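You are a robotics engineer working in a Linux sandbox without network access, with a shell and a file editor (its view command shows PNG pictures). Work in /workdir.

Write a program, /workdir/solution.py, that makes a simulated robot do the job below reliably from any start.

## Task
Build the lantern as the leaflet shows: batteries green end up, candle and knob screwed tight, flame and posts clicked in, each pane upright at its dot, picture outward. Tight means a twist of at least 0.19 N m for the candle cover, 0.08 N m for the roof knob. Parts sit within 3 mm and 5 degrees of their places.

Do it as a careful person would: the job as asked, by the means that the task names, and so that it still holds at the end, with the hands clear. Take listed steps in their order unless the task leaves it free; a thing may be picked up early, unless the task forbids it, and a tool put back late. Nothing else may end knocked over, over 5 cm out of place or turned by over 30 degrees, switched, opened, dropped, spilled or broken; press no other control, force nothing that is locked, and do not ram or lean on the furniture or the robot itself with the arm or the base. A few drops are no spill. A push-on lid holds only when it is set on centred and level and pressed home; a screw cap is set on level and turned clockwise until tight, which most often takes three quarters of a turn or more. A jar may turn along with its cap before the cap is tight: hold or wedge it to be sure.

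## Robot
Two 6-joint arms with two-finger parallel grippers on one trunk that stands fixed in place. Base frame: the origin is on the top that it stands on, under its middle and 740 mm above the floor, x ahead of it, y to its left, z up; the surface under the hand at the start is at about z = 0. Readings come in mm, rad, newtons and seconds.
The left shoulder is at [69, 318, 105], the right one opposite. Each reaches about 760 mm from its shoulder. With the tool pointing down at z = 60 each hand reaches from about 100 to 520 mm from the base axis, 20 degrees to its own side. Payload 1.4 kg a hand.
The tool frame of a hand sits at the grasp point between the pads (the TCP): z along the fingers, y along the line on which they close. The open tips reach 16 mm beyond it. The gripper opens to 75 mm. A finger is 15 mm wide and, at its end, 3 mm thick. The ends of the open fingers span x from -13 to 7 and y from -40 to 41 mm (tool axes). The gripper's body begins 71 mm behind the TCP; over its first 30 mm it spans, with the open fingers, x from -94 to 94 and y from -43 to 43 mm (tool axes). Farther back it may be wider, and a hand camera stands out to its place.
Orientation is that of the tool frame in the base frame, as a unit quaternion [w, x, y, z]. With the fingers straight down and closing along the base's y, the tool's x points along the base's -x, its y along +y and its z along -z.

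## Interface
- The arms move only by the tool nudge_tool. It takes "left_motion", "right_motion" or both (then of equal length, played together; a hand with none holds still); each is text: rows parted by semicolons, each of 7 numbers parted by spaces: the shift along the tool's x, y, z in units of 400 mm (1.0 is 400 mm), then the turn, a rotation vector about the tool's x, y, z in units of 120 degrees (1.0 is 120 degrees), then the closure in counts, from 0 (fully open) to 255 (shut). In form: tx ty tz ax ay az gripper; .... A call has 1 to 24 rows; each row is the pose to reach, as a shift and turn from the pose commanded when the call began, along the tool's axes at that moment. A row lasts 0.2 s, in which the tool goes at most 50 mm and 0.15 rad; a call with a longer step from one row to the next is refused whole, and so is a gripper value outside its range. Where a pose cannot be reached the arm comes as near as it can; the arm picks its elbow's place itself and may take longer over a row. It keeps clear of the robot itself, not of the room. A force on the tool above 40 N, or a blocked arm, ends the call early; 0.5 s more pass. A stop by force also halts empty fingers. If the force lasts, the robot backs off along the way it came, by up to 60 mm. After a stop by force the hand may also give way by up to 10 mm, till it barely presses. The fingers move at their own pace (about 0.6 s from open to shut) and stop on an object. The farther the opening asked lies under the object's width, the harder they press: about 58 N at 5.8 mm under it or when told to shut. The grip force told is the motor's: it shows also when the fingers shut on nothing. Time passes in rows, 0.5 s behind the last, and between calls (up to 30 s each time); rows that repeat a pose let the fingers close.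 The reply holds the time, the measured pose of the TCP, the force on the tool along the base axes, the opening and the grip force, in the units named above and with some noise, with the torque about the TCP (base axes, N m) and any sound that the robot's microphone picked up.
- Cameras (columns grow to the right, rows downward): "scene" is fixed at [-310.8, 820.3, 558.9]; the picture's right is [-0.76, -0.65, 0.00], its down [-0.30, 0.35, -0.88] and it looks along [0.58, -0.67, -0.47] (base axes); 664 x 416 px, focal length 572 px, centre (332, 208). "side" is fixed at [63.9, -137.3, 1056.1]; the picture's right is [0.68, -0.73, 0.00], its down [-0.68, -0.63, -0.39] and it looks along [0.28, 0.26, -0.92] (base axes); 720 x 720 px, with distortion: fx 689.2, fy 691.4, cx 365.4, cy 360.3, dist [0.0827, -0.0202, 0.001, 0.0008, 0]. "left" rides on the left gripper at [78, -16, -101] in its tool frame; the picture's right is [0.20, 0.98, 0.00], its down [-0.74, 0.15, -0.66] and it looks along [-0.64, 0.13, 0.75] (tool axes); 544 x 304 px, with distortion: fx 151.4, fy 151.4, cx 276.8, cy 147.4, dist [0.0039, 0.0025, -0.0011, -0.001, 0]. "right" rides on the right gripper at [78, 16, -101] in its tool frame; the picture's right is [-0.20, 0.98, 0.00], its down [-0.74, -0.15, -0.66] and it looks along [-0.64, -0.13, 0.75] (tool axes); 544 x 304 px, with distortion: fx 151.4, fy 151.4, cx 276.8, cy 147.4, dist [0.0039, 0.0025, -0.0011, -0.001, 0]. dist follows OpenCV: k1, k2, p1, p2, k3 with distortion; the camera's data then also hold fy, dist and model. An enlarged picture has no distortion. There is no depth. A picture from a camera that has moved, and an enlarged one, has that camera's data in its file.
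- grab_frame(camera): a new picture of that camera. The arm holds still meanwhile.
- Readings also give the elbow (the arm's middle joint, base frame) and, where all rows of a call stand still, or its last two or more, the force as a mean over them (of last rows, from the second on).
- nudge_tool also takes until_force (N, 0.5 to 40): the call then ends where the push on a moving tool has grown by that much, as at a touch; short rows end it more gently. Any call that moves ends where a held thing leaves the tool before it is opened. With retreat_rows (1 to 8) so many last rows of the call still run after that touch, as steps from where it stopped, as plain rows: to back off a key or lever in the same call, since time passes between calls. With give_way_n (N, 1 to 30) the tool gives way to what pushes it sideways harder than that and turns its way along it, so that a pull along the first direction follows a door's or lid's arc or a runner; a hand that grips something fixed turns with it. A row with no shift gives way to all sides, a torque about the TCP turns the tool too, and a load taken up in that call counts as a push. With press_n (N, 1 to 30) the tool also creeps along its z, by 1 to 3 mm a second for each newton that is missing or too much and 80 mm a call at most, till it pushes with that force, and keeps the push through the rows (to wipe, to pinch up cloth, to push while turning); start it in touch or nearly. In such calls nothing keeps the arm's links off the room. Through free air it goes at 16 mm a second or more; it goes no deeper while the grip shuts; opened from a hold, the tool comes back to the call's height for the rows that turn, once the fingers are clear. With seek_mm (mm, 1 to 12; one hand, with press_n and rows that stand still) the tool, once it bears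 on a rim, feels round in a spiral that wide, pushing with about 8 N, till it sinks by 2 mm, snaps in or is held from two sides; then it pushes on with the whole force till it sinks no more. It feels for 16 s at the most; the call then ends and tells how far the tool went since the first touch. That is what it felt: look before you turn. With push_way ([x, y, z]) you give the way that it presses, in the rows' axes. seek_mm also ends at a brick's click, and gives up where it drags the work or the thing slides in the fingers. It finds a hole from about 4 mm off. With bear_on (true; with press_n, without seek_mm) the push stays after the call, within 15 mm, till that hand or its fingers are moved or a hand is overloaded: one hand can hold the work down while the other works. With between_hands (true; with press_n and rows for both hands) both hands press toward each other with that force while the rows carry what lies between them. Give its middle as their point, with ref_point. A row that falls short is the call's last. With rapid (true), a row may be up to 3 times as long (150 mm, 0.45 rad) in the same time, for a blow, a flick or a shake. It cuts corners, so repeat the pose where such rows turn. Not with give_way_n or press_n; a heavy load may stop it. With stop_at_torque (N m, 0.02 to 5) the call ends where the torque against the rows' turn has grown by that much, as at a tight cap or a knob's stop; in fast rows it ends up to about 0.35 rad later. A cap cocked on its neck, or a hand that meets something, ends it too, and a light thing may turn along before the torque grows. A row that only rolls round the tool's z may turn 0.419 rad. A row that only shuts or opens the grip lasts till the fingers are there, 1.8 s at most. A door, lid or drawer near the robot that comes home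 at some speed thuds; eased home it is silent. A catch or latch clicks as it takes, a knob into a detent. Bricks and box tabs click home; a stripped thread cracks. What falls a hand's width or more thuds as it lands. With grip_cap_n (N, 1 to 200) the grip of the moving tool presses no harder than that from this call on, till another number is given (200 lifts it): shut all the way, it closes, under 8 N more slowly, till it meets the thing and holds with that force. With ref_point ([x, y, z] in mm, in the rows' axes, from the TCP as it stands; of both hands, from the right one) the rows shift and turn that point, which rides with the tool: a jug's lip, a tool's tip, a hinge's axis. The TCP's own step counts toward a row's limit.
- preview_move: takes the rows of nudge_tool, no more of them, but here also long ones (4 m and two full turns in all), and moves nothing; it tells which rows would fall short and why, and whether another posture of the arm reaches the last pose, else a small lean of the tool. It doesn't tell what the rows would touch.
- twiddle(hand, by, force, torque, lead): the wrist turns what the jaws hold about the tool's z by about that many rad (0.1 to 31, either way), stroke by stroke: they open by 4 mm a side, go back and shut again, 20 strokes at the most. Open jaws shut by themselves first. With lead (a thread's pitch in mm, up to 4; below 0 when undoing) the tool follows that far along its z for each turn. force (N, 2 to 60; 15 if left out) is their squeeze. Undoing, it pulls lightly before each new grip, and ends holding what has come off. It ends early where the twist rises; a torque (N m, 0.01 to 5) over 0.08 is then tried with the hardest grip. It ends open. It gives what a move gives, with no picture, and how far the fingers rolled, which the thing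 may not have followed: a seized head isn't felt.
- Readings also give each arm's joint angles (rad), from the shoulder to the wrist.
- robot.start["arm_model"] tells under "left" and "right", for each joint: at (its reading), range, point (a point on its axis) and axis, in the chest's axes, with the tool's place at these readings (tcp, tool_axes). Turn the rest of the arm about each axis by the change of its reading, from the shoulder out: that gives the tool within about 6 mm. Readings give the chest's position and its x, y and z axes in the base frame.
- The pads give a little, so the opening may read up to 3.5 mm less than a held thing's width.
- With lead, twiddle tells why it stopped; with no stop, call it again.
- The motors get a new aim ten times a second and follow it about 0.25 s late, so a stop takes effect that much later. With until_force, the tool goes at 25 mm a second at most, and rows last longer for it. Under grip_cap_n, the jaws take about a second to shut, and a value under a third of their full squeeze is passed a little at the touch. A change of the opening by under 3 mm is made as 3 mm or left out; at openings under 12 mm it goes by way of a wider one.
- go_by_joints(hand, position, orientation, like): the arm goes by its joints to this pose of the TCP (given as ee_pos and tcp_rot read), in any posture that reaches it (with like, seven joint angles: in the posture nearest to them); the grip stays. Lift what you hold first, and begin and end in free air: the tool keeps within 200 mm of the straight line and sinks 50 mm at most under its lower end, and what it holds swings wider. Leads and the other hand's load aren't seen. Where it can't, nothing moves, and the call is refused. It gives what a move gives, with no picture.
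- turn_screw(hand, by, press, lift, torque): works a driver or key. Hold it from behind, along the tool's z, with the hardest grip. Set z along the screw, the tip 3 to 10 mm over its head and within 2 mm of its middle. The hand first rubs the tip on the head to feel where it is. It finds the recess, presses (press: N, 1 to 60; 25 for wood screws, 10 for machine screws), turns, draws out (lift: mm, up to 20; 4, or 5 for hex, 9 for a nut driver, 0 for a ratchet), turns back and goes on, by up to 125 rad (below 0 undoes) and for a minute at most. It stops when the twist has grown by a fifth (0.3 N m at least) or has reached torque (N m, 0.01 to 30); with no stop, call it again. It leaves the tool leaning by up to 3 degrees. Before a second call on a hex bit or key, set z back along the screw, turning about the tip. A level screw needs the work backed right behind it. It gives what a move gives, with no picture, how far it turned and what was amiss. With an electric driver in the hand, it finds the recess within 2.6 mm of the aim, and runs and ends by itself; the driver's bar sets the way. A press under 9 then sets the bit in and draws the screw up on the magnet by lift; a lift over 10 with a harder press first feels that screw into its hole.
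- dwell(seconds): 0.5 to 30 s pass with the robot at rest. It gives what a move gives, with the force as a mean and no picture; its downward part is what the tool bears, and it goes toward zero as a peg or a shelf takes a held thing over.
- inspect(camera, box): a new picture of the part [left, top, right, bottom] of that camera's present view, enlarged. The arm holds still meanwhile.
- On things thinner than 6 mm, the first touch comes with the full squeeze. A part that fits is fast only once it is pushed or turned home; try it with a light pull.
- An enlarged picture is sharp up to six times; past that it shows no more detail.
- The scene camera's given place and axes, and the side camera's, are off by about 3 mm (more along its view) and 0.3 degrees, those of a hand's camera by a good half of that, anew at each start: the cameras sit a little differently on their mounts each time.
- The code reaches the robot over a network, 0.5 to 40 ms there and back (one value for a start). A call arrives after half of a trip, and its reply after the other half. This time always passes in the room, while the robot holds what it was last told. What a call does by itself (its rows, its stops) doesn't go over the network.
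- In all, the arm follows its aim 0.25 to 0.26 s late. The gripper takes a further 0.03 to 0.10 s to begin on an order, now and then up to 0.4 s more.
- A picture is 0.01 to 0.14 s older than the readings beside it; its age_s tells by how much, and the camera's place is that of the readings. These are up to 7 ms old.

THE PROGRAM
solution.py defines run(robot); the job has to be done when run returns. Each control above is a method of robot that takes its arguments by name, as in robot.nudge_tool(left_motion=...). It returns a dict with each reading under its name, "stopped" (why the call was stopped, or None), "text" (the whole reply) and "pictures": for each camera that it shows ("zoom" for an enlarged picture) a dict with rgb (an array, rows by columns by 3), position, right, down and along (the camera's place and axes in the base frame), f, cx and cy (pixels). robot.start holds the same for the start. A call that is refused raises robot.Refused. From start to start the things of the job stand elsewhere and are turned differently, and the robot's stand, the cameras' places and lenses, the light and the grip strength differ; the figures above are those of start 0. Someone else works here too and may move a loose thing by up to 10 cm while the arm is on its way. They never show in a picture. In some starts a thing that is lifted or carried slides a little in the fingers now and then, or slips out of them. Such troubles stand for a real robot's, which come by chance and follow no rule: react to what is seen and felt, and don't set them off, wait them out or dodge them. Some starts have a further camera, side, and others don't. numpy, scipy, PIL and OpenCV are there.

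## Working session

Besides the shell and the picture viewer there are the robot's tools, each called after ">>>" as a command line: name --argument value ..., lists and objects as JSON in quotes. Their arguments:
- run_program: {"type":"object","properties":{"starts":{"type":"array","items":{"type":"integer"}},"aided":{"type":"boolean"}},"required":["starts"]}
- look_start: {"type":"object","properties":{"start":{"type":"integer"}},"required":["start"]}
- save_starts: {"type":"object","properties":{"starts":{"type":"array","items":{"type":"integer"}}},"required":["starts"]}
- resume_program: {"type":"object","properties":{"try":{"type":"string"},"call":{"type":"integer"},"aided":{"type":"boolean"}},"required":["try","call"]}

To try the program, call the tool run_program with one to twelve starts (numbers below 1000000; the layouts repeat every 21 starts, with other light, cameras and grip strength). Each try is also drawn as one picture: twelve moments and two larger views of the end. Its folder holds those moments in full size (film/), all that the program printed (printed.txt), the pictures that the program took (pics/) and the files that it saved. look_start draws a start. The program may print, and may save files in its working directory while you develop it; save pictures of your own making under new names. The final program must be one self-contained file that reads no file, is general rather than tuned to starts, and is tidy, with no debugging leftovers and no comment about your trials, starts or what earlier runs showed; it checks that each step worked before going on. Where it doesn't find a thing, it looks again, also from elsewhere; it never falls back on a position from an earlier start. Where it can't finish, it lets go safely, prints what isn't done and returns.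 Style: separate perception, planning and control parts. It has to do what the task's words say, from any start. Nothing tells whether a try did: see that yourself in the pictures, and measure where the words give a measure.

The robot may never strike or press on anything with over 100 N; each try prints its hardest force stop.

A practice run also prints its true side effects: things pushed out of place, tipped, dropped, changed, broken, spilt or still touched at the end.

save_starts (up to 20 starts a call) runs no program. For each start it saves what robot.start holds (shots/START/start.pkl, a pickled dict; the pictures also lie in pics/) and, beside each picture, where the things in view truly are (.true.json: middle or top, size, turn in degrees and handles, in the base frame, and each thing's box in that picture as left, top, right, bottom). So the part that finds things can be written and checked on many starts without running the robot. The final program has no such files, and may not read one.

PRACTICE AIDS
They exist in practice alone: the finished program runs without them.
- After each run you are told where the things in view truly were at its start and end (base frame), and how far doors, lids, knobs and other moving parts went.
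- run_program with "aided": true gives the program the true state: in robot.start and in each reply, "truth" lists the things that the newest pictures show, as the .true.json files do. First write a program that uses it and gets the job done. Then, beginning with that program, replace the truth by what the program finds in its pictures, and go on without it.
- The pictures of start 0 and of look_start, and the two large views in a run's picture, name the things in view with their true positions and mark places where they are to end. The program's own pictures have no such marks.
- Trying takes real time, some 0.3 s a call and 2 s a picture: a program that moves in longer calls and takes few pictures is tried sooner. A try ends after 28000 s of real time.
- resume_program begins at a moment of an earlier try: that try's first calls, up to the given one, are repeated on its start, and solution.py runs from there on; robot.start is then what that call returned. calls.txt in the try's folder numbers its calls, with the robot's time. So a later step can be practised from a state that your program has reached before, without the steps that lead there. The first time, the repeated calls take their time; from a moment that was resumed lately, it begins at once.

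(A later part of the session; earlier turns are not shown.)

```bash
cd /workdir && cat src/c_parts.py src/d_robot.py
```

```text
# ============================================================================
# Models: the kit
# ============================================================================

BASE_TOP, HOLDER_TOP, CELL_FLOOR = 24.0, 38.0, 24.0
POST_PITCH, CELL_PITCH, DOT_REACH = 48.0, 16.6, 61.0
SIDES = {"green": (0, -1), "blue": (1, 0), "pink": (0, 1), "yellow": (-1, 0)}
CORNERS = ((1, -1), (1, 1), (-1, 1), (-1, -1))


def base_shape():
    s = Shape().body(square(68.5, 0), square(68.5, BASE_TOP - 1.5)).body(ring(25.6, 20), ring(25.6, HOLDER_TOP - 1.2))
    s.oblong((69.75, 69.75), [(-9, 0.3), (0, 0.3), (0, 23.9), (-9, 23.9)], ["brown"] * 3, count=(14, 14), inset=9)
    for colour, (x, y) in SIDES.items():
        s.lathe([(9, 24.3), (5, 24.3), (0, 24.3)], ["brown", colour], (x * DOT_REACH, y * DOT_REACH), 14)
    for x, y in CORNERS:
        s.oblong((5, 5), [(3, BASE_TOP), (1, BASE_TOP), (0.5, BASE_TOP - 1), (0.5, 10)], ["brown", "brown", "hollow"],
                 (x * POST_PITCH, y * POST_PITCH), (3, 3), 0.5)
    s.lathe([(30, BASE_TOP), (25.65, BASE_TOP), (25.65, HOLDER_TOP), (20, HOLDER_TOP)], ["brown", "black", "black"],
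            count=36, flanks=[1])
    for x in (-1, 0, 1):
        s.lathe([(9, HOLDER_TOP), (7.45, HOLDER_TOP), (7.45, 25)], ["black", "hollow"], (x * CELL_PITCH, 0), 12)
    return s


def battery_shape(r=7.0, re=6.8, z0=0.3, zg=35.5, z1=49.7):
    s = Shape().body(ring(6.7, 0.5), ring(6.7, 49.3))
    return s.lathe([(0, z0), (re, z0), (r, 2), (r, zg), (r, 48), (re, z1), (0, z1)],
                   ["black", "black", "black", "lime", "lime", "lime"], count=18, skip=(2, 4), flanks=(2, 3))


def cover_shape(r=29.0, z0=0.0, z1=62.0, mouth=3.7):
    s = Shape().body(ring(28.8, 0.3, count=24), ring(28.8, 61.3, count=24))
    s.lathe([(20, z0), (r, z0), (r, z1), (20, z1)], ["wax", "wax", "wax top"], count=40, flanks=[1])
    return s.lathe([(9, z1), (3.0, z1 - 0.7), (3.0, 55)], ["wax top", "wax"], count=12)


def flame_shape(rp=2.8, z0=0.0, r0=2.0, rs=4.0, zs=7.0, r1=6.3, z1=9.9, r2=6.45, z2=17.8, r3=3.9, z3=26.0, r4=0.3, z4=34.0):
    s = Shape().body(ring(3.6, 7.3), ring(6, 10), ring(6.1, 17.8), ring(0.2, 33)).body(ring(2.5, 0.3), ring(2.5, 7))
    profile = [(0, z0), (r0, z0), (rp, 1.2), (rp, zs), (rs, zs), (r1, z1), (r2, z2), (r3, z3), (r4, z4)]
    return s.lathe(profile, ["wax"] * 3 + ["orange"] * 5, count=14, flanks=(2, 4, 5, 6, 7))


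def post_shape(h=8.0, top=111.0, peg=10.0, hp=5.0, rt=3.4, zt=116.0, rc=2.0, zc=118.0):
    s = Shape().body(square(7.8, 0.2), square(7.8, top - 0.3)).body(square(hp - 0.3, -peg + 0.5), square(hp - 0.3, 0))
    s.body(ring(3, top - 1, count=8), ring(3, zt, count=8))
    s.uprights((h, h), (0, top), "brown", count=16).uprights((hp, hp), (-peg + 1.5, 0), "brown", count=4)
    for x, y in CORNERS:
        s.oblong((2, 2), [(-1, top - 5), (0, top - 5), (0, top), (-1, top)], ["brown"] * 3, ((h - 2) * x, (h - 2) * y), (2, 2), skip=(1,))
    s.oblong((h, h), [(-2, 0), (0, 0), (0, 5)], ["brown"] * 2, count=(2, 2), inset=-2.5)
    s.oblong((hp - 0.6, hp - 0.6), [(-2, -peg), (0, -peg), (0.6, -peg + 1.5)], ["brown"] * 2, count=(3, 3))
    return s.lathe([(rt, top), (rt, zt), (rc, zc), (0, zc)], ["brown"] * 3, count=10, flanks=(0, 1))


def pane_shape(colour, w=43.0, t=1.5, top=109.0):
    s = Shape().body(box_corners((-42.8, 42.8), (-1.3, 1.3), (0.2, 108.8)))
    s.oblong((w, t), [(-1, 0), (0, 0), (0, top), (-1, top)], [colour] * 3, count=(20, 1))
    return s.uprights((w, t), (0, top), colour, count=20)


def frame_shape(h=61.0, z0=0.0, z1=8.0, o=35.0, r=3.75, c=0.8):
    s = Shape()
    for k in range(4):
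        s.body(apply(turn_z(k * math.pi / 2), box_corners((-60, 60), (36, 60), (1.2, 6.8))))
    s.oblong((h, h), [(-9, z0), (0, z0), (0, z1), (-9, z1)], ["brown"] * 3, count=(14, 14), inset=4)
    s.oblong((o, o), [(9, z1), (0, z1 - c), (0, z0 + c), (9, z0)], ["brown"] * 3, count=(10, 10), inset=2)
    for x, y in CORNERS:
        s.lathe([(9, z1), (r, z1 - c), (r, z0 + c), (9, z0)], ["brown", "hollow", "brown"], (x * POST_PITCH, y * POST_PITCH), 10)
    return s


def roof_shape(h=66.0, z0=5.0, z1=9.0, ha=16.0, za=44.0, hb=16.0, hb2=16.0, zb=62.0, r=3.0, zs=70.0, hp=34.0):
    s = Shape().body(square(h - 0.5, z0 + 0.3), square(h - 0.5, z1 - 0.3), square(ha - 0.5, za - 0.5))
    s.body(box_corners((0.7 - hb, hb - 0.7), (0.7 - hb2, hb2 - 0.7), (za - 3, zb - 0.5))).body(square(hp - 0.5, 0.3), square(hp - 0.5, z0))
    s.body(ring(2.6, zb - 1, count=8), ring(2.6, zs - 0.5, count=8))
    s.oblong((h, h), [(-9, z0), (0, z0), (0, z1), (ha - h, za)], ["slate"] * 3, count=(14, 14), inset=3)
    s.oblong((hb, hb2), [(0, za), (0, zb), (-5, zb)], ["slate"] * 2, count=(5, 5), inset=2).uprights((hb - 0.4, hb2 - 0.4), (za, zb - 1), "slate", count=4)
    s.oblong((hp, hp), [(-9, 0), (0, 0), (0, z0)], ["slate"] * 2, count=(8, 8), inset=2)
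    for x, y in CORNERS:
        s.line(vec(h * x, h * y, z1), vec(ha * x, ha * y, za), [(x * (za - z1), 0, h - ha), (0, y * (za - z1), h - ha)], ("slate",) * 2, 10)
    return s.lathe([(9, zb), (r, zb), (r, zs - 0.4), (0, zs - 0.4)], ["slate", "brass", "brass"], count=12, flanks=[1])


def knob_shape(r=10.0, z0=0.0, z1=10.0, r2=9.0, z2=15.0, r3=5.5, z3=20.0, z4=22.0):
    s = Shape().body(ring(r - 0.5, 0.4), ring(r - 0.5, z1), ring(r2 - 0.5, z2), ring(r3 - 0.5, z3 - 0.4))
    return s.lathe([(0, z0), (r, z0), (r, z1), (r2, z2), (r3, z3), (0.1, z4)], ["brass", "brass", "red", "red", "red"], count=20, flanks=(1, 2, 3, 4))


def board_shape(hx, hy, top):
    s = Shape().body(box_corners((0.5 - hx, hx - 0.5), (0.5 - hy, hy - 0.5), (0, top - 0.5)))
    return s.oblong((hx, hy), [(-5, 0), (0, 0), (0, top), (-5, top)], ["wood"] * 3, count=(int(hx / 5) + 1, int(hy / 5) + 1), inset=3)


BASE = Kind("base", base_shape())
BATTERY = Kind("battery", battery_shape(), 0, 14.0, [((0, 0, 43), 8)])
COVER = Kind("candle cover", cover_shape(), 0, 58.0, [((0, 0, 48), 10)], (0, 10, 20, 30, 40))
FLAME = Kind("flame", flame_shape(), 0, 12.8, [((0, 0, 15), 6.2)], (-48, -42, 0, 22, 40, 70, 76))
POST = Kind("post", post_shape(), 4, 16.0, [((0, 0, 80), 10), ((0, 0, 98), 10)])
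PANES = {colour: Kind(name + " pane", pane_shape(colour), 1, 3.0, [((x, 0, 92), 11) for x in (-14, 0, 14)], (25, 32, 39, 46, 53))
         for colour, name in (("green", "giraffe"), ("blue", "fish"), ("pink", "flower"), ("yellow", "butterfly"))}
FRAME = Kind("top frame", frame_shape(), 4, 26.0, [((x, y, 5), 8) for x in (-8, 8) for y in (-48, 48)])
ROOF = Kind("roof", roof_shape(), 4, 32.0, [((0, 0, 55), 8)])
KNOB = Kind("knob", knob_shape(), 0, 20.0, [((0, 0, 10), 7)])
BAR = Kind("bar", board_shape(105, 22, 16), 2)
PANE_RACK = Kind("pane rack", board_shape(115, 65, 14), 2)
POST_RACK = Kind("post rack", board_shape(105, 24, 18), 2)
STAND = Kind("stand", board_shape(70, 35, 18), 2)


# ============================================================================
# Models: the robot
# ============================================================================

HANDS = ("left", "right")
OTHER = {"left": "right", "right": "left"}
SIDE = {"left": 1, "right": -1}
JOINT_LOW = vec(-2.5, -1.54, 0.035, -1.536, -1.536, -2.059)
JOINT_HIGH = vec(2.5, 2.06, 3.05, 1.536, 1.536, 2.059)
FULL_OPENING = 75.0
DOWNWARD = pose(np.diag([-1.0, 1.0, -1.0]))
WRIST_TO_TCP = vec(44, 0, 166.3)
# For each joint: the step that leads to it, its axis, its sense and its angle at a reading of zero.
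JOINTS = ((shift(), 2, 1, 0), (shift(20, 0, 105), 1, 1, 0), (shift(0, 0, 264), 1, 1, -math.pi / 2),
          (shift(245, 0, 60), 1, 1, -math.pi / 2), (shift(0, 0, -74), 0, -1, 0), (shift(), 2, -1, 0))
FLANGE = DOWNWARD @ shift(*WRIST_TO_TCP)


def arm_foot(hand):
    return shift(60, 300 * SIDE[hand], 0)


def joints_of(hand, reading):
    """The six joint angles of a reading, counted alike for both arms."""
    j, mirror = reading[hand + "_joint angles"], -SIDE[hand]
    return vec(mirror * j[0], j[1], j[3], j[4], mirror * (j[5] - math.pi / 2), mirror * j[6])


def link_frames(foot, Q):
    """For a stack of postures: the frames after each joint, and the tool's."""
    frames, T = [], foot
    for k, (step, axis, sense, zero) in enumerate(JOINTS):
        T = T @ step @ turns(axis, sense * Q[:, k] + zero)
        frames.append(T)
    return frames + [T @ FLANGE]


def tool_pose(foot, q):
    return link_frames(foot, q[None])[-1][0]


def postures(foot, tools):
    """The joint angles for a stack of tool poses; NaN where the arm is too short."""
    tools = inverse(foot) @ np.reshape(tools, (-1, 4, 4))
    R = tools[:, :3, :3]
    wrist = tools[:, :3, 3] - R @ WRIST_TO_TCP
    swing = np.arctan2(wrist[:, 1], wrist[:, 0])
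    M = turns(2, -swing)[:, :3, :3] @ R @ DOWNWARD[:3, :3]
    pitch = np.arctan2(M[:, 0, 2], M[:, 2, 2])
    out = np.hypot(wrist[:, 0], wrist[:, 1]) + 74 * np.sin(pitch) - 20
    up = wrist[:, 2] + 74 * np.cos(pitch) - 105
    forearm = math.hypot(245, 60)
    cosine = (out ** 2 + up ** 2 - 264 ** 2 - forearm ** 2) / (2 * 264 * forearm)
    bend = np.arccos(np.where(np.abs(cosine) < 1, cosine, np.nan))
    shoulder = np.arctan2(out, up) - np.arctan2(forearm * np.sin(bend), 264 + forearm * np.cos(bend))
    elbow = bend + math.atan2(60, 245)
    return np.column_stack([swing, shoulder, elbow, pitch + math.pi - shoulder - elbow,
                            np.arcsin(np.clip(M[:, 1, 2], -1, 1)), -np.arctan2(M[:, 1, 0], M[:, 1, 1])])


def joint_screws(foot, q):
    """The twist of each joint in the base frame, as columns; and the weight's torque on each, in N m."""
    frames = np.array(link_frames(foot, q[None]))[:, 0]
    axes = np.array([sense * frames[k, :3, axis] for k, (_, axis, sense, _) in enumerate(JOINTS)])
    screws = np.hstack([np.cross(frames[:6, :3, 3], axes), axes])
    torque = np.zeros(6)
    for last, mass, point in ((2, 1.5, frames[2, :3, 3]), (3, 1.0, frames[3, :3, 3]), (6, 1.0, apply(frames[6], (-40, 0, -100)))):
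        torque[:last] += (screws[:last, 2] + np.cross(axes[:last], point)[:, 2]) * mass * 9.81e-3
    return screws.T, torque


def finger_back(z):
    return np.interp(z, (-55, -47, -37, 16), (-96, -96, -57, -5))


def finger_thickness(z):
    return np.interp(z, (-45, -14, 16), (22, 7.5, 3))


def finger_shape(side, front=7.0, tip=16.0, t0=2.6, t1=7.0, z1=-14.0, t2=22.0, back=-5.0, back2=-50.0, in0=0.0, in2=1.5):
    """One finger, with its inner face at y = 0."""
    s = Shape()
    for levels in ((16, -14), (-14, -37, -45, -55)):
        s.body([(x, side * y, z) for z in levels for x in (7, finger_back(z)) for y in (0, finger_thickness(z))])
    faces = ("finger", "finger")
    for (ta, za), (tb, zb) in (((t0, tip - 1), (t1, z1)), ((t1, z1), (t2, -45))):
        s.line(vec(front, side * ta, za), vec(front, side * tb, zb), [(1, 0, 0), (0, side, 0)], faces, 12)
    s.line(vec(back, side * in0, tip), vec(back2, side * in2, -30), [(0, -side, 0), (-1, 0, 1)], faces, 20)
    return s


FINGER_KINDS = {side: Kind("finger", finger_shape(side), skin=1.0) for side in (-1, 1)}
PALM = [Solid(box_corners((-98, 7), (-41, 41), (-83, -55)))]


def pad_point(bite):
    """The point in the tool's frame that lies this far inside both long edges of the fingers."""
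    return vec(7 - bite, 0, 28 - 2.414 * bite)


def hand_balls(hand, opening):
    """Balls (x, y, z, radius) in the tool's frame that fill the hand; the fingers' come first."""
    balls = []
    for z in (14.3, 9.5, 4, -2, -9, -17, -27, -38, -47):
        r = finger_thickness(z) / 2 + 0.2
        count = int((7 - finger_back(z)) / max(5.5, 1.7 * r)) + 1
        balls += [(x, side * (opening / 2 + r), z, r) for x in np.linspace(7 - r, finger_back(z) + r, count) for side in (-1, 1)]
    balls += [(x, y, -68, 16) for x in (-84, -59, -33, -7) for y in (-27, 0, 27)]
    balls += [(-84, 0, -94, 17), (87, -18 * SIDE[hand], -111, 20), (55, -12 * SIDE[hand], -116, 14), (20, -6 * SIDE[hand], -120, 14)]
    balls += [(-44, 0, z, 33) for z in (-105, -138, -170)]
    return np.array(balls)


# Balls that fill the links, by the frame that carries them.
LINK_BALLS = {
    0: np.array([(0, 0, 35, 52), (15, 0, 100, 55)], float),
    1: np.array([(0, 0, z, 46) for z in (55, 105, 155, 210)] + [(0, 0, 264, 54)], float),
    2: np.array([(25, 0, 45, 46)] + [(x, 0, 60, 43) for x in (70, 115, 160, 205, 245)], float),
    3: np.array([(35, 0, -28, 38), (45, 0, -74, 38), (75, 0, -74, 38)], float),
}
COARSE_BALLS = 7 + sum(len(balls) for balls in LINK_BALLS.values())


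def arm_balls(foot, Q, tool_balls):
    """For a stack of postures: the balls' centres, and their radii. The links' balls come last."""
    frames = link_frames(foot, Q)
    groups = [(frames[6], tool_balls)] + [(frames[k], LINK_BALLS[k]) for k in (3, 2, 1, 0)]
    centres = [balls[:, :3] @ T[:, :3, :3].transpose(0, 2, 1) + T[:, None, :3, 3] for T, balls in groups]
    return np.concatenate(centres, axis=1), np.concatenate([balls[:, 3] for _, balls in groups])
```

```bash
cd /workdir && cat src/e_fit.py src/f_belief.py
```

```text
# ============================================================================
# Perception: pictures, and fitting models to their edges
# ============================================================================

class View:
    """One picture, with its lens and the colour that the table top has in it."""

    def __init__(self, camera, picture, grey=None):
        self.camera = camera
        self.rgb = np.asarray(picture["rgb"]).astype(np.float32)
        self.height, self.width = self.rgb.shape[:2]
        axes = np.column_stack([picture["right"], picture["down"], picture["along"]]).astype(float)
        self.told = pose(Rotation.from_matrix(axes).as_matrix(), picture["position"])
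        self.focal = vec(picture["f"], picture.get("fy", picture["f"]))
        self.centre = vec(picture["cx"] - 0.5, picture["cy"] - 0.5)
        self.dist = np.array(picture["dist"], float) if picture.get("dist") is not None else np.zeros(5)
        self.grey = np.log(np.median(self.rgb.reshape(-1, 3), axis=0) + 8) if grey is None else grey

    def project(self, points):
        """Pixels of points in the camera's frame; points out of sight land far outside."""
        z = np.maximum(points[..., 2], 1e-6)
        x, y = points[..., 0] / z, points[..., 1] / z
        r2 = np.minimum(x * x + y * y, 6.0)
        k1, k2, p1, p2, k3 = self.dist
        wide = (x * x + y * y > 1.3 * ((self.width / self.focal[0]) ** 2 + (self.height / self.focal[1]) ** 2) / 4)
        gain = 1 + r2 * (k1 + r2 * (k2 + r2 * k3))
        u = np.where(wide, x, x * gain + 2 * p1 * x * y + p2 * (r2 + 2 * x * x))
        v = np.where(wide, y, y * gain + p1 * (r2 + 2 * y * y) + 2 * p2 * x * y)
        pixels = np.stack([u, v], -1) * self.focal + self.centre
        return np.where(points[..., 2:3] > 5, np.clip(pixels, -1e4, 1e4), -1e4)

    def rays(self, pixels):
        """Directions in the camera's frame that belong to pixels."""
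        K = np.array([[self.focal[0], 0, self.centre[0]], [0, self.focal[1], self.centre[1]], [0, 0, 1]])
        flat = cv2.undistortPoints(np.array(pixels, float).reshape(-1, 1, 2), K, self.dist).reshape(-1, 2)
        return unit(np.column_stack([flat, np.ones(len(flat))]))

    def inside(self, pixels, margin=1):
        u, v = pixels[..., 0], pixels[..., 1]
        return (u >= margin) & (v >= margin) & (u <= self.width - 1 - margin) & (v <= self.height - 1 - margin)

    def tones(self, rgb):
        """Brightness and hue against the table top, as the materials are listed."""
        L = np.log(np.maximum(rgb, 0) + 8) - self.grey.astype(np.float32)
        return np.stack([L.mean(-1), L[..., 0] - L[..., 1], L[..., 2] - L[..., 1]], -1)


def likeness(tones, material):
    """How well tones suit a material (an index, or an array of them), from 0 to 1."""
    d2 = (((tones - MATERIAL_MEAN[material]) / MATERIAL_SPREAD[material]) ** 2).sum(-1)
    return (1 + d2 / 6) ** -3


def sample(image, pixels):
    """The image's values at an array of pixels."""
    flat = np.asarray(pixels, np.float32).reshape(-1, 2)
    size = len(flat)
    padded = np.zeros((-(-max(size, 1) // 512) * 512, 2), np.float32)
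    padded[:size] = flat
    values = cv2.remap(image, padded.reshape(-1, 512, 2), None, cv2.INTER_LINEAR, borderMode=cv2.BORDER_REPLICATE)
    return values.reshape((-1,) + image.shape[2:])[:size].reshape(np.shape(pixels)[:-1] + image.shape[2:])


def hidden(points, bodies, balls):
    """Which points, in the camera's frame, lie behind one of the bodies (pose, solids, skin) or balls."""
    rays, (centres, radii) = unit(points), balls
    ahead = rays @ centres.T
    nearest = np.clip(ahead, 0, np.linalg.norm(points, axis=1)[:, None])
    covered = ((centres ** 2).sum(1) - 2 * nearest * ahead + nearest ** 2 < radii ** 2).any(1)
    for T, solids, skin in bodies:
        back = inverse(T)
        for solid in solids:
            centre = T[:3, :3] @ solid.centre + T[:3, 3]
            near = ~covered & (centre @ centre - np.maximum(rays @ centre, 0) ** 2 < (solid.radius + 2 * abs(skin)) ** 2)
            if near.any():
                covered[near] = solid.hides(back[:3, 3], apply(back, points[near]), skin)
    return covered


class Trace:
    """The edges of one shape that one picture should show, and the edges found beside them."""

    CHOICES = 4

    def __init__(self, view, shape, T, bodies, balls):
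        self.view, self.T = view, T
        rows = shape.edges(inverse(T)[:3, 3])
        points = apply(T, rows[:, 0:3])
        pixels = view.project(points)
        run = view.project(points + 0.1 * rows[:, 3:6] @ T[:3, :3].T) - pixels
        inward = view.project(points + 0.1 * rows[:, 6:9] @ T[:3, :3].T) - pixels
        normal = unit(run) @ np.array([[0, 1.0], [-1, 0]])
        normal *= -np.sign((normal * inward).sum(1))[:, None]
        keep = view.inside(pixels, 3) & (np.linalg.norm(run, axis=1) * points[:, 2] > 0.012 * view.focal[0])
        keep[keep] = ~hidden(points[keep], [(T, shape.solids, -0.35)] + bodies, balls)
        self.local, self.pixels, self.normal = rows[keep, 0:3], pixels[keep], normal[keep]
        self.inner, self.outer = rows[keep, 9].astype(int), rows[keep, 10].astype(int)
        self.count = int(keep.sum())
        self.scale = view.focal[0] / np.maximum(points[keep, 2], 1.0)

    def moved(self, T):
        """How far each edge moves across itself, in pixels, if the shape has this pose."""
        return ((self.view.project(apply(T, self.local)) - self.pixels) * self.normal).sum(1)

    def search(self, reach):
        """Finds the likeliest edges within this many pixels across each sample."""
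        view = self.view
        step = max(1.0, reach / 28)
        half = int(reach / step) + 4
        offsets = np.arange(-half, half + 1) * step
        line = self.pixels[:, None] + offsets[None, :, None] * self.normal[:, None]
        side = (self.normal @ np.array([[0, 1.0], [-1, 0]]))[:, None] * 1.2 * step
        image = view.rgb if step < 1.5 else cv2.GaussianBlur(view.rgb, (0, 0), 0.45 * step)
        rgb = (sample(image, line) + sample(image, line + side) + sample(image, line - side)) / 3
        slope = np.linalg.norm(rgb[:, 2:] - rgb[:, :-2], axis=-1)
        before = view.tones((rgb[:, 1:-5] + rgb[:, 0:-6]) / 2)
        after = view.tones((rgb[:, 5:-1] + rgb[:, 6:]) / 2)
        low, mid, high = slope[:, 1:-3], slope[:, 2:-2], slope[:, 3:-1]
        contrast = np.linalg.norm((before - after) * vec(1.0, 1.8, 1.5), axis=-1)
        inner, outer = self.inner[:, None], self.outer[:, None]
        suits = likeness(before, inner) * (0.25 + 0.75 * likeness(after, outer))
        suits *= 1 - 0.6 * likeness(after, inner) / (likeness(after, inner) + likeness(before, inner) + 1e-6)
        merit = (mid >= low) * (mid > high) * suits * contrast ** 2 / (contrast ** 2 + 0.03) * mid / (mid + 6)
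        merit *= view.inside(line[:, 3:-3], 1)
        best = np.argsort(-merit, axis=1)[:, :self.CHOICES]
        low, mid, high = (np.take_along_axis(a, best, 1) for a in (low, mid, high))
        fraction = np.clip(0.5 * (low - high) / np.minimum(low - 2 * mid + high, -1e-6), -0.5, 0.5)
        self.found = offsets[3:-3][best] + fraction * step
        self.merit = np.take_along_axis(merit, best, 1)
        self.step = step


class Fit:
    """Fits standardised unknowns, which start at zero with unit spread, to the edges in pictures.

    places(x) gives, for each sight (view, shape), the shape's pose in the camera's frame;
    screens(x) gives, for each sight, the bodies and the balls that may hide it.
    """

    STRAY = 0.06

    def __init__(self, sights, places, screens, size):
        self.sights, self.places, self.screens = sights, places, screens
        self.x, self.cov = np.zeros(size), np.eye(size)
        rng = np.random.default_rng(1)
        for stage in range(5):
            if not self._trace():
                break
            spread = np.sqrt(((self.J @ self.cov) * self.J).sum(1))
            reach = float(np.clip(2.8 * np.percentile(spread, 85), 5, 110))
            self._search(reach)
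            last = reach <= 5
            starts = np.zeros((1, size))
            if not last:
                draws = rng.standard_normal((60 if stage else 160, size)) @ np.linalg.cholesky(self.cov).T
                starts = np.vstack([starts, draws * rng.uniform(0.4, 1.5, (len(draws), 1))])
            self._settle(starts, max(reach / 7, 1.2), max(reach / 30, 0.7), last)
            if last and stage:
                break
        self._judge()

    def _trace(self):
        places, screens = self.places(self.x), self.screens(self.x)
        self.traces = [Trace(view, shape, T, *hide) for (view, shape), T, hide in zip(self.sights, places, screens)]
        self.live = [k for k, t in enumerate(self.traces) if t.count >= 3]
        if not self.live:
            return False
        columns = []
        for axis in np.eye(len(self.x)):
            moved = self.places(self.x + 1e-3 * axis)
            columns.append(np.concatenate([self.traces[k].moved(moved[k]) for k in self.live]) * 1e3)
        self.J = np.column_stack(columns)
        return True

    def _search(self, reach):
        traces = [self.traces[k] for k in self.live]
        for trace in traces:
            trace.search(reach)
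        self.found = np.vstack([t.found for t in traces])
        self.merit = np.vstack([t.merit for t in traces])
        self.noise = np.concatenate([np.hypot(1.2 * t.step, 0.45 * t.scale) for t in traces])

    def _shares(self, moves, width):
        miss = self.found[None] - moves[:, :, None]
        weight = self.merit * np.exp(-0.5 * np.minimum((miss / width) ** 2, 60))
        total = weight.sum(-1) + self.STRAY
        return weight / total[..., None], total

    def _settle(self, steps, wide, narrow, last):
        J, eye = self.J, np.eye(len(self.x))
        for k, width in enumerate(np.geomspace(wide, narrow, 8)):
            shares, total = self._shares(steps @ J.T, width)
            if k in (2, 5, 7):
                merit = np.log(total).sum(1) * 0.25 - 0.5 * ((steps + self.x) ** 2).sum(1)
                keep = np.argsort(-merit)[:{2: 30, 5: 6, 7: 1}[k]]
                steps, shares = steps[keep], shares[keep]
            trust = 1 / np.maximum(self.noise, 1.5 * width) ** 2
            weights = shares.sum(-1) * trust
            H = (J.T[None] * weights[:, None, :]) @ J + eye
            pull = ((shares * self.found).sum(-1) * trust) @ J - self.x
            steps = np.linalg.solve(H, pull[..., None])[..., 0]
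        self.x = self.x + steps[0]
        self.info = H[0]
        self.cov = np.linalg.inv(H[0] if last else (H[0] - eye) / 3 + eye)
        self.moves = J @ steps[0]

    def _judge(self):
        """For each sight: how many samples it has, and the share of them that met an edge."""
        self.counts = [t.count for t in self.traces]
        self.support = [0.0] * len(self.traces)
        at = 0
        for k in self.live:
            t = self.traces[k]
            miss = np.abs(t.found - self.moves[at:at + t.count, None])
            t.met = ((miss < np.maximum(1.2, 0.4 * t.scale)[:, None]) & (t.merit > self.STRAY)).any(1)
            self.support[k] = float(t.met.mean())
            at += t.count



# ============================================================================
# Perception: the belief about arms, cameras and things
# ============================================================================

class Thing:
    """Something with an uncertain pose on its parent: a hand, another thing, or the table (None)."""

    def __init__(self, kind, local, parent=None):
        self.kind, self.local, self.parent = kind, local, parent
        self.slot = None


def spreads(sideways=0.0, upward=0.0, tilt=0.0, yaw=0.0):
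    return vec(sideways, sideways, upward, tilt, tilt, yaw)


class Belief:
    """One Kalman filter over the poses of all things and cameras, and the errors of the joints.

    A joint's error is the sum of: an offset, a bend under weight, play taken up by weight, play
    taken up by the last motion, and two leftovers that fade as the joint moves far or a little.
    """

    JOINT_SPREADS = np.array([[0.045] * 6, [0, 0.002, 0.002, 0.01, 0.01, 0], [0, 0.004, 0.004, 0.004, 0.003, 0.002],
                              [0.003, 0.001, 0.001, 0.001, 0.002, 0.002], [0.003] * 6, [0.001] * 6])
    FADES = {4: 0.4, 5: 0.015}

    def __init__(self, start):
        self.x, self.P = np.zeros(0), np.zeros((0, 0))
        self.things, self.cameras, self.feet, self.fingers, self.joint_slots = [], {}, {}, {}, {}
        self.q, self.opening, self.lash, self.features = {}, {}, {}, {}
        for hand in HANDS:
            self.feet[hand] = self._enter(Thing(None, arm_foot(hand)), vec(7, 7, 5, 0.015, 0.015, 0.002))
            self.joint_slots[hand] = self._grow(self.JOINT_SPREADS.ravel())
            self.fingers[hand] = {side: self._enter(Thing(FINGER_KINDS[side], shift(), hand), spreads(0.15, 0.15, 0.002, 0.002))
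                                  for side in (-1, 1)}
            self.q[hand], self.lash[hand] = joints_of(hand, start), np.zeros(6)
        self.read(start)
        for name, picture in start["pictures"].items():
            told = View(name, picture).told
            if name in HANDS:
                camera = Thing(None, inverse(tool_pose(arm_foot(name), self.q[name])) @ told, name)
                self.cameras[name] = self._enter(camera, vec(2, 2, 2.5, 0.005, 0.005, 0.005))
            else:
                self.cameras[name] = self._enter(Thing(None, told), vec(3, 3, 5, 0.005, 0.005, 0.005))

    def _grow(self, spread):
        slot = slice(len(self.x), len(self.x) + len(spread))
        self.x = np.concatenate([self.x, np.zeros(len(spread))])
        self.P = np.pad(self.P, (0, len(spread)))
        self.P[slot, slot] = np.diag(np.square(spread))
        return slot

    def _enter(self, thing, spread):
        thing.slot = self._grow(spread)
        return thing

    def add(self, kind, T, spread, parent=None):
        thing = self._enter(Thing(kind, T), np.zeros(6))
        self.things.append(thing)
        self.put(thing, T, spread, parent)
        return thing

    def read(self, reading, approach=None):
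        """Takes in the arms' readings; approach holds, by hand, the posture that the arm last came from."""
        for hand in HANDS:
            for q in ([approach[hand]] if approach and hand in approach else []) + [joints_of(hand, reading)]:
                self._turn_joints(hand, q)
            self.features[hand] = self._features(hand, self.q[hand])
            self.opening[hand] = float(reading[hand + "_width"])
            for side, finger in self.fingers[hand].items():
                finger.local = shift(0, side * self.opening[hand] / 2, 0)

    def _turn_joints(self, hand, q):
        travel = q - self.q[hand]
        self.q[hand], self.lash[hand] = q, np.clip(self.lash[hand] + travel / 0.003, -1, 1)
        for row, fade in self.FADES.items():
            at = self.joint_slots[hand].start + 6 * row + np.arange(6)
            kept = np.exp(-np.abs(travel) / fade)
            self.x[at] *= kept
            self.P[at] *= kept[:, None]
            self.P[:, at] *= kept
            self.P[at, at] += (1 - kept ** 2) * self.JOINT_SPREADS[row] ** 2

    def _features(self, hand, q, kept=(1.0, 1.0)):
        torque = joint_screws(arm_foot(hand), q)[1]
        terms = np.ones(6), torque, np.tanh(torque / 0.05), self.lash[hand], np.ones(6) * kept[0], np.ones(6) * kept[1]
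        return np.hstack([np.diag(term) for term in terms])

    def joint_error(self, hand, q=None):
        """True less read angles: now, or as expected in another read posture."""
        features = self.features[hand]
        if q is not None:
            features = self._features(hand, q, [np.exp(-np.abs(q - self.q[hand]) / fade) for fade in self.FADES.values()])
        return features @ self.x[self.joint_slots[hand]]

    def posture(self, hand):
        return self.q[hand] + self.joint_error(hand)

    def reading_for(self, hand, posture):
        return posture - self.joint_error(hand, posture - self.joint_error(hand, posture - self.joint_error(hand)))

    def frame(self, node, x=None):
        """The pose of a thing or of a hand's tool in the base frame, for this state."""
        x = self.x if x is None else x
        if node is None:
            return np.eye(4)
        if node in HANDS:
            return tool_pose(self.frame(self.feet[node], x), self.q[node] + self.features[node] @ x[self.joint_slots[node]])
        return self.frame(node.parent, x) @ node.local @ nudge_of(x[node.slot])

    def foot(self, hand):
        return self.frame(self.feet[hand])

    def held(self, hand):
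        return next((thing for thing in self.things if thing.parent == hand), None)

    def _slope(self, node):
        """How the node's frame moves with the state, as twists in the base frame."""
        if node is None:
            return np.zeros((6, len(self.x)))
        if node in HANDS:
            J = self._slope(self.feet[node])
            J[:, self.joint_slots[node]] = joint_screws(self.foot(node), self.posture(node))[0] @ self.features[node]
        else:
            J = self._slope(node.parent)
            J[:, node.slot] = adjoint(self.frame(node))
        return J

    def slope(self, node, other, at):
        """How the node moves against the other with the state, as twists in the frame at."""
        return adjoint(inverse(at)) @ (self._slope(node) - self._slope(other))

    def doubt(self, node, other, point):
        """The spread of a point of the node against the other, along the base axes and about them."""
        G = self.slope(node, other, shift(*point))
        return np.sqrt(np.maximum(np.diag(G @ self.P @ G.T), 0))

    def put(self, thing, T, spread, parent=None, axes=None):
        """Forgets where a thing was; it is now at T, with this spread along the given axes."""
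        thing.parent, thing.local = parent, inverse(self.frame(parent)) @ T
        self.x[thing.slot], self.P[thing.slot], self.P[:, thing.slot] = 0, 0, 0
        self.loosen(thing, spread, axes)

    def loosen(self, thing, spread, axes=None):
        """Allows for a thing having moved by this much, along the base axes or along and about given ones."""
        T = self.frame(thing)
        A = adjoint(inverse(T) @ (pose(None, T[:3, 3]) if axes is None else axes)) * spread
        self.P[thing.slot, thing.slot] += A @ A.T

    def hand_over(self, thing, parent):
        """Lets a thing ride on another parent from where it is."""
        T = self.frame(thing)
        F = np.eye(len(self.x))
        F[thing.slot] = self.slope(thing, parent, T)
        self.P = F @ self.P @ F.T
        thing.parent, thing.local, self.x[thing.slot] = parent, inverse(self.frame(parent)) @ T, 0

    def pin(self, thing, other, T, spread):
        """Takes in that a thing is at T against the other, with this spread (infinite where unknown)."""
        known = np.isfinite(spread)
        here = self.frame(thing)
        at = pose(T[:3, :3], here[:3, 3])
        miss = np.concatenate([T[:3, :3].T @ (T[:3, 3] - here[:3, 3]), -rotvec_of(inverse(T) @ here)])
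        G = self.slope(thing, other, at)[known]
        K = np.linalg.solve(G @ self.P @ G.T + np.diag(spread[known] ** 2), G @ self.P).T
        self.correct(K @ miss[known], K @ G @ self.P)

    def correct(self, change, gain):
        self.x = self.x + change
        self.P = self.P - (gain + gain.T) / 2
        for thing in self.things:
            thing.local, self.x[thing.slot] = thing.local @ nudge_of(self.x[thing.slot]), 0

    def balls(self, hand):
        """The balls that fill an arm as it stands."""
        centres, radii = arm_balls(self.foot(hand), self.posture(hand)[None], hand_balls(hand, self.opening[hand]))
        return centres[0], radii
```

```bash
cd /workdir && cat src/g_eyes.py src/i_plan.py
```

```text
# ============================================================================
# Perception: looking at things
# ============================================================================

class Eyes:
    """Takes pictures and corrects the belief by them."""

    ENOUGH = 0.42
    BLUR = vec(0.08, 0.08, 0.08, 0.0015, 0.0015, 0.0015)

    def __init__(self, robot, belief):
        self.robot, self.belief = robot, belief
        self.lenses = {name: View(name, picture) for name, picture in robot.start["pictures"].items()}

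    def eye(self, camera):
        return self.belief.frame(self.belief.cameras[camera])

    def whole(self, camera):
        return View(camera, self.robot.grab_frame(camera=camera)["pictures"][camera], self.lenses[camera].grey)

    def part(self, camera, box):
        reply = self.robot.inspect(camera=camera, box=[int(round(v)) for v in box])
        return View(camera, reply["pictures"]["zoom"], self.lenses[camera].grey)

    def close_up(self, camera, points, margin):
        """An enlarged picture of these points and so many mm around them; None if they are out of view."""
        lens, local = self.lenses[camera], apply(inverse(self.eye(camera)), points)
        pixels = lens.project(local)
        seen = lens.inside(pixels, 4)
        if not seen.any():
            return None
        size = vec(lens.width, lens.height)
        border = margin * lens.focal[0] / local[seen, 2].min()
        low, high = pixels[seen].min(0) - border, pixels[seen].max(0) + border
        half = size / 2 * np.clip(((high - low) / size).max(), 1 / 6, 1)
        middle = np.clip((low + high) / 2, half, size - half)
        return self.part(camera, np.concatenate([middle - half, middle + half]))

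    def screens(self, camera, x=None):
        """What may hide something from a camera: bodies in its frame, and the arms' balls."""
        belief = self.belief
        back = inverse(belief.frame(belief.cameras[camera], x))
        things = belief.things + [finger for hand in HANDS for finger in belief.fingers[hand].values()]
        bodies = {thing: (back @ belief.frame(thing, x), thing.kind.shape.solids, thing.kind.skin) for thing in things}
        bodies.update({hand: (back @ belief.frame(hand, x), PALM, 2.0) for hand in HANDS})
        centres, radii = (np.concatenate(a) for a in zip(*([b[-COARSE_BALLS:] for b in belief.balls(hand)] for hand in HANDS)))
        centres = apply(back, centres)
        outside = np.linalg.norm(centres, axis=1) > radii + 3
        return bodies, (centres[outside], radii[outside])

    def sees(self, camera, points, but=()):
        """Which of these points a camera has in view."""
        local = apply(inverse(self.eye(camera)), points)
        bodies, balls = self.screens(camera)
        covered = hidden(local, [body for thing, body in bodies.items() if thing not in but], balls)
        return self.lenses[camera].inside(self.lenses[camera].project(local), 4) & ~covered

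    def study(self, view, things, commit=True):
        """Corrects the belief by a picture. Tells for each thing in view the share of its edges that were found."""
        shares, things = {}, list(things)
        if view is None:
            return shares
        while things:
            fit, K = self.fit(view, things)
            seen = {t: share for t, share, count in zip(things, fit.support, fit.counts) if count >= 8}
            shares.update(seen)
            if not seen:
                break
            worst = min(seen, key=seen.get)
            if seen[worst] >= self.ENOUGH:
                if commit:
                    self.belief.correct(K @ fit.x, K @ (np.eye(len(fit.x)) - fit.cov) @ K.T)
                break
            things = [t for t in seen if t is not worst]
        return shares

    def fit(self, view, things):
        """Fits things to a picture. Gives the fit, and how the state follows from its unknowns."""
        belief, camera = self.belief, self.belief.cameras[view.camera]
        middles = [shift(*t.kind.middle) for t in things]
        weight = np.tile(vec(1, 1, 1, 50, 50, 50), len(things))
        G = np.vstack([belief.slope(t, camera, belief.frame(t) @ M) for t, M in zip(things, middles)]) * weight[:, None]
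        blur = (np.tile(self.BLUR, len(things)) * weight) ** 2
        values, vectors = np.linalg.eigh(G @ belief.P @ G.T + np.diag(blur))
        standard = vectors / np.sqrt(values)
        K, B = belief.P @ G.T @ standard, (blur / weight)[:, None] * standard

        def places(u):
            x = belief.x + K @ u
            back = inverse(belief.frame(camera, x))
            return [back @ belief.frame(t, x) @ M @ nudge_of(b) @ inverse(M) for t, M, b in zip(things, middles, (B @ u).reshape(-1, 6))]

        def screens(u):
            bodies, balls = self.screens(view.camera, x=belief.x + K @ u)
            return [([body for other, body in bodies.items() if other is not t], balls) for t in things]

        return Fit([(view, t.kind.shape) for t in things], places, screens, len(values)), K

    def look(self, cameras, things, points, margin=14):
        """Studies a close-up of these points from each camera that has them in view; tells the best shares."""
        best = {}
        for camera in cameras:
            if camera in self.lenses and self.sees(camera, points, but=things).any():
                for thing, share in self.study(self.close_up(camera, points, margin), things).items():
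                    best[thing] = max(best.get(thing, 0), share)
        return best


# ============================================================================
# Planning: room to move, routes, grips and viewpoints
# ============================================================================

FIXTURES = [Solid(np.vstack([ring(56, 0), ring(56, 75)])), Solid(np.vstack([ring(36, 0), ring(36, 900)])),
            Solid(box_corners((705, 900), (-1200, 1200), (0, 900)))]
REST = vec(0.0, -0.75, 1.75, 1.1, 0.0, 0.0)


class Room:
    """The obstacles for one arm, as now believed, with the hand at some opening and perhaps carrying something."""

    FAR = 45.0

    def __init__(self, belief, hand, opening=None, load=None, ignore=(), other=None, extra=()):
        """load is (kind, pose in the tool's frame); other holds postures of the other arm (default: as it stands)."""
        self.foot = belief.foot(hand)
        self.error = belief.joint_error(hand)
        held = belief.held(hand)
        if load is None and held is not None and held not in ignore:
            load = held.kind, held.local
        self.tool_balls = self.filled(hand, belief.opening[hand] if opening is None else opening, load)
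        bodies = [(np.eye(4), solid) for solid in FIXTURES] + list(extra)
        for thing in belief.things:
            if thing not in ignore and thing.parent not in HANDS:
                bodies += [(belief.frame(thing), solid) for solid in thing.kind.shape.solids]
        self.bodies = []
        for T, solid in bodies:
            corners = apply(T, solid.corners)
            self.bodies.append((solid.planes @ inverse(T), corners.min(0), corners.max(0)))
        mate = OTHER[hand]
        other = belief.posture(mate)[None] if other is None else np.reshape(other, (-1, 6))
        carried = belief.held(mate)
        balls = self.filled(mate, belief.opening[mate], carried and (carried.kind, carried.local))
        centres, radii = arm_balls(belief.foot(mate), other, balls)
        self.mate = centres.reshape(-1, 3), np.tile(radii, len(other))
        if len(other):
            self.mate = self.coarse(*self.mate)

    @staticmethod
    def filled(hand, opening, load):
        balls = hand_balls(hand, opening)
        if load:
            points = apply(load[1], load[0].points)
            balls = np.vstack([np.column_stack([points, np.ones(len(points))]), balls])
        return balls

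    @staticmethod
    def coarse(centres, radii):
        """Fewer, larger balls in place of the small ones."""
        small = radii < 14
        cells = np.unique(np.round(centres[small] / 24), axis=0) * 24
        return np.vstack([cells, centres[~small]]), np.concatenate([np.full(len(cells), 20.0), radii[~small]])

    def slack(self, Q):
        """How far postures stay inside the joints' ranges."""
        read = Q - self.error
        return np.nan_to_num(np.minimum(read - JOINT_LOW, JOINT_HIGH - read).min(-1), nan=-9.0)

    def clearance(self, Q):
        """For a stack of postures: the least distance to anything, up to FAR."""
        centres, radii = arm_balls(self.foot, np.reshape(Q, (-1, 6)), self.tool_balls)
        fixed = len(LINK_BALLS[0]) + 1
        own = len(LINK_BALLS[0]) + len(LINK_BALLS[1])
        tool = len(self.tool_balls)
        gaps = np.linalg.norm(centres[:, :tool, None] - centres[:, None, -own:], axis=-1) - radii[:tool, None] - radii[-own:]
        least = gaps.min((1, 2)) + 4
        points, radii = centres[:, :-fixed].reshape(-1, 3), np.tile(radii[:-fixed], len(centres))
        gaps = np.minimum(points[:, 2] - radii, self.FAR)
        reach = radii + self.FAR
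        top, bottom = points + reach[:, None], points - reach[:, None]
        extent = bottom.min(0), top.max(0)
        for planes, low, high in self.bodies:
            if (extent[0] < high).all() and (extent[1] > low).all():
                near = np.flatnonzero((bottom[:, 2] < high[2]) & (bottom[:, 0] < high[0]) & (top[:, 0] > low[0]))
                near = near[(bottom[near, 1] < high[1]) & (top[near, 1] > low[1])]
                if len(near):
                    gaps[near] = np.minimum(gaps[near], (points[near] @ planes[:, :3].T + planes[:, 3]).max(1) - radii[near])
        others, sizes = self.mate
        near = ((others + sizes[:, None] > extent[0]) & (others - sizes[:, None] < extent[1])).all(1)
        if near.any():
            gaps = np.minimum(gaps, (cdist(points, others[near]) - sizes[near]).min(1) - radii - 10)
        gaps = gaps.reshape(len(centres), -1)
        gaps[:, fixed - own:] *= 3
        return np.minimum(least, gaps.min(1))


TRAVEL = vec(380, 380, 330, 230, 170, 110)


def travel(a, b):
    """About how far the hand goes between postures."""
    return np.linalg.norm((a - b) * TRAVEL, axis=-1)


def route(room, start, goal, margin=26.0):
    """Postures from start to goal whose straight joins keep clear; None if there are none."""
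    ends = np.array([start, goal])
    tight = room.clearance(ends)

    def clear(Q):
        need = np.minimum(margin, (np.minimum(0.7 * tight, tight) - 1 + 0.16 * travel(Q[:, None], ends)).min(1))
        return room.clearance(Q) >= need

    def joined(a, b):
        Q = np.linspace(a, b, int(travel(a, b) / 14) + 3)[1:-1]
        return clear(Q[len(Q) // 8::4]).all() and clear(Q).all()

    if joined(start, goal):
        return ends
    rng = np.random.default_rng(0)
    lifts = [vec(0, -up, -bend, 0.6 * bend, 0, 0) for up in (0.12, 0.25, 0.45, 0.7) for bend in (-0.5 * up, 0, 0.7 * up)]
    nodes = [q + lift for q in (start, goal, (start + goal) / 2) for lift in lifts]
    nodes += [np.concatenate([q[:1], REST[1:4], q[4:]]) for q in ends]
    for spread in (0.0, 0.15, 0.35, 0.7):
        drawn = [nodes[k] + spread * rng.standard_normal(6) for k in rng.integers(len(nodes), size=50 if spread else 0)]
        drawn += [q + 0.4 * spread * rng.standard_normal(6) for q in ends for _ in range(12 if spread else 0)]
        Q = np.clip(nodes + drawn, JOINT_LOW + room.error + 0.03, JOINT_HIGH + room.error - 0.03)
        Q = np.vstack([ends, Q[clear(Q)]])
        cost, known = travel(Q[:, None], Q) + 40, set()
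        for _ in range(260):
            distance, before = dijkstra(cost, indices=0, return_predecessors=True)
            if not np.isfinite(distance[1]):
                break
            path = [1]
            while path[0]:
                path.insert(0, before[path[0]])
            steps = [step for step in zip(path, path[1:]) if step not in known]
            if not steps:
                return Q[path]
            if joined(*Q[list(steps[0])]):
                known.add(steps[0])
            else:
                cost[steps[0]] = cost[steps[0][::-1]] = 0
    return None


def grip_pose(point, bite, tilt):
    """The tool's pose in a part's frame; a positive tilt takes the camera's side down."""
    return shift(*point) @ turn_y(-tilt) @ DOWNWARD @ shift(*-pad_point(bite))


def grips_of(kind):
    """All grips of a kind, as poses of the tool in its frame, leaving out those that its symmetry gives."""
    sides = (0, math.pi) if kind.folds == 1 else (0,)
    return [turn_z(side) @ grip_pose(point, bite, tilt * DEG) for side in sides for point, bite in kind.holds for tilt in kind.tilts]


def likenesses(kind):
    """The turns about its z that leave a kind alike."""
    count = kind.folds or 24
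    return turns(2, np.arange(count) * 2 * math.pi / count)


def levelled(kind, T):
    """The same pose, but with a lying round thing rolled so that its y is level."""
    return along(T[:3, 2], T[:3, 3], UP) if kind.folds == 0 and tilt_of(T) > 0.7 else T


def rate(room, tools, lift, least=1.5):
    """The cost of working at each tool pose and of coming straight down on it from so high; and the postures."""
    tools = np.reshape(tools, (-1, 4, 4))
    stack = np.array([postures(room.foot, shift(0, 0, z) @ tools) for z in (0, lift / 2, lift)])
    slack = room.slack(stack).min(0)
    cost = np.full(len(tools), np.inf)
    able = np.flatnonzero((slack > 0.05) & (stack[:, :, 2].min(0) > 0.5))
    if len(able):
        Q = stack[0, able]
        gap = room.clearance(Q)
        gap[gap > least] = np.minimum(gap[gap > least], room.clearance(stack[2, able[gap > least]])) if (gap > least).any() else 0
        comfort = 3 * np.maximum(1 - slack[able] / 0.25, 0) ** 2 + 0.25 * Q[:, 4] ** 2 + 0.08 * Q[:, 5] ** 2
        comfort += 1.5 * np.maximum(1.1 - Q[:, 2], 0) ** 2 + 3 * np.maximum(1 - (gap - least) / 9, 0) ** 2
        cost[able] = np.where(gap > least, comfort, np.inf)
    return cost, stack[0]


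VIEW_POSTURES = np.random.default_rng(2).uniform((-1.9, -1.1, 0.6, -1.35, -1.25, -1.8), (1.9, 1.3, 2.7, 1.35, 1.25, 1.8), (70000, 6))


def viewpoint(eyes, hand, points, wish, room, screens=((), ()), ignore=(), margin=30.0):
    """A posture from which a hand's camera sees the points; wish(offsets of the eye) gives the cost of each place.

    screens holds further balls that block the view.
    """
    belief, lens = eyes.belief, eyes.lenses[hand]
    now = belief.posture(hand)
    Q = np.vstack([now, VIEW_POSTURES])
    mount = inverse(belief.frame(hand)) @ eyes.eye(hand)
    cameras = link_frames(room.foot, Q)[-1] @ mount
    middle = np.mean(points, axis=0)
    local = np.einsum("nji,nj->ni", cameras[:, :3, :3], middle - cameras[:, :3, 3])
    cost = wish(cameras[:, :3, 3] - middle) + travel(Q, now) / 900 + 0.8 * (1 - unit(local)[:, 2]) + 0.25
    cost[0] -= 0.45
    order = np.flatnonzero(lens.inside(lens.project(local), 35))
    order = order[np.argsort(cost[order])[:900]]
    own = [(inverse(mount) @ shift(0, side * FULL_OPENING / 2, 0), FINGER_KINDS[side].shape.solids, 9.0) for side in (-1, 1)]
    nothing = np.zeros((0, 3)), np.zeros(0)
    order = order[~hidden(local[order], own + [(inverse(mount), PALM, 12.0)], nothing)]
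    things = [(belief.frame(t), t.kind.shape.solids) for t in belief.things if t.parent not in HANDS and t not in ignore]
    for point in points:
        bodies = [(shift(*-point) @ T, solids, 1.0) for T, solids in things]
        balls = np.reshape(screens[0], (-1, 3)) - point, np.asarray(screens[1], float)
        cost[order] += 3.0 / len(points) * hidden(cameras[order, :3, 3] - point, bodies, balls)
    order = order[np.argsort(cost[order])]
    for at in range(0, len(order), 60):
        batch = order[at:at + 60]
        free = room.clearance(Q[batch]) >= margin
        if free.any():
            return Q[batch[free][0]]
    return None
```

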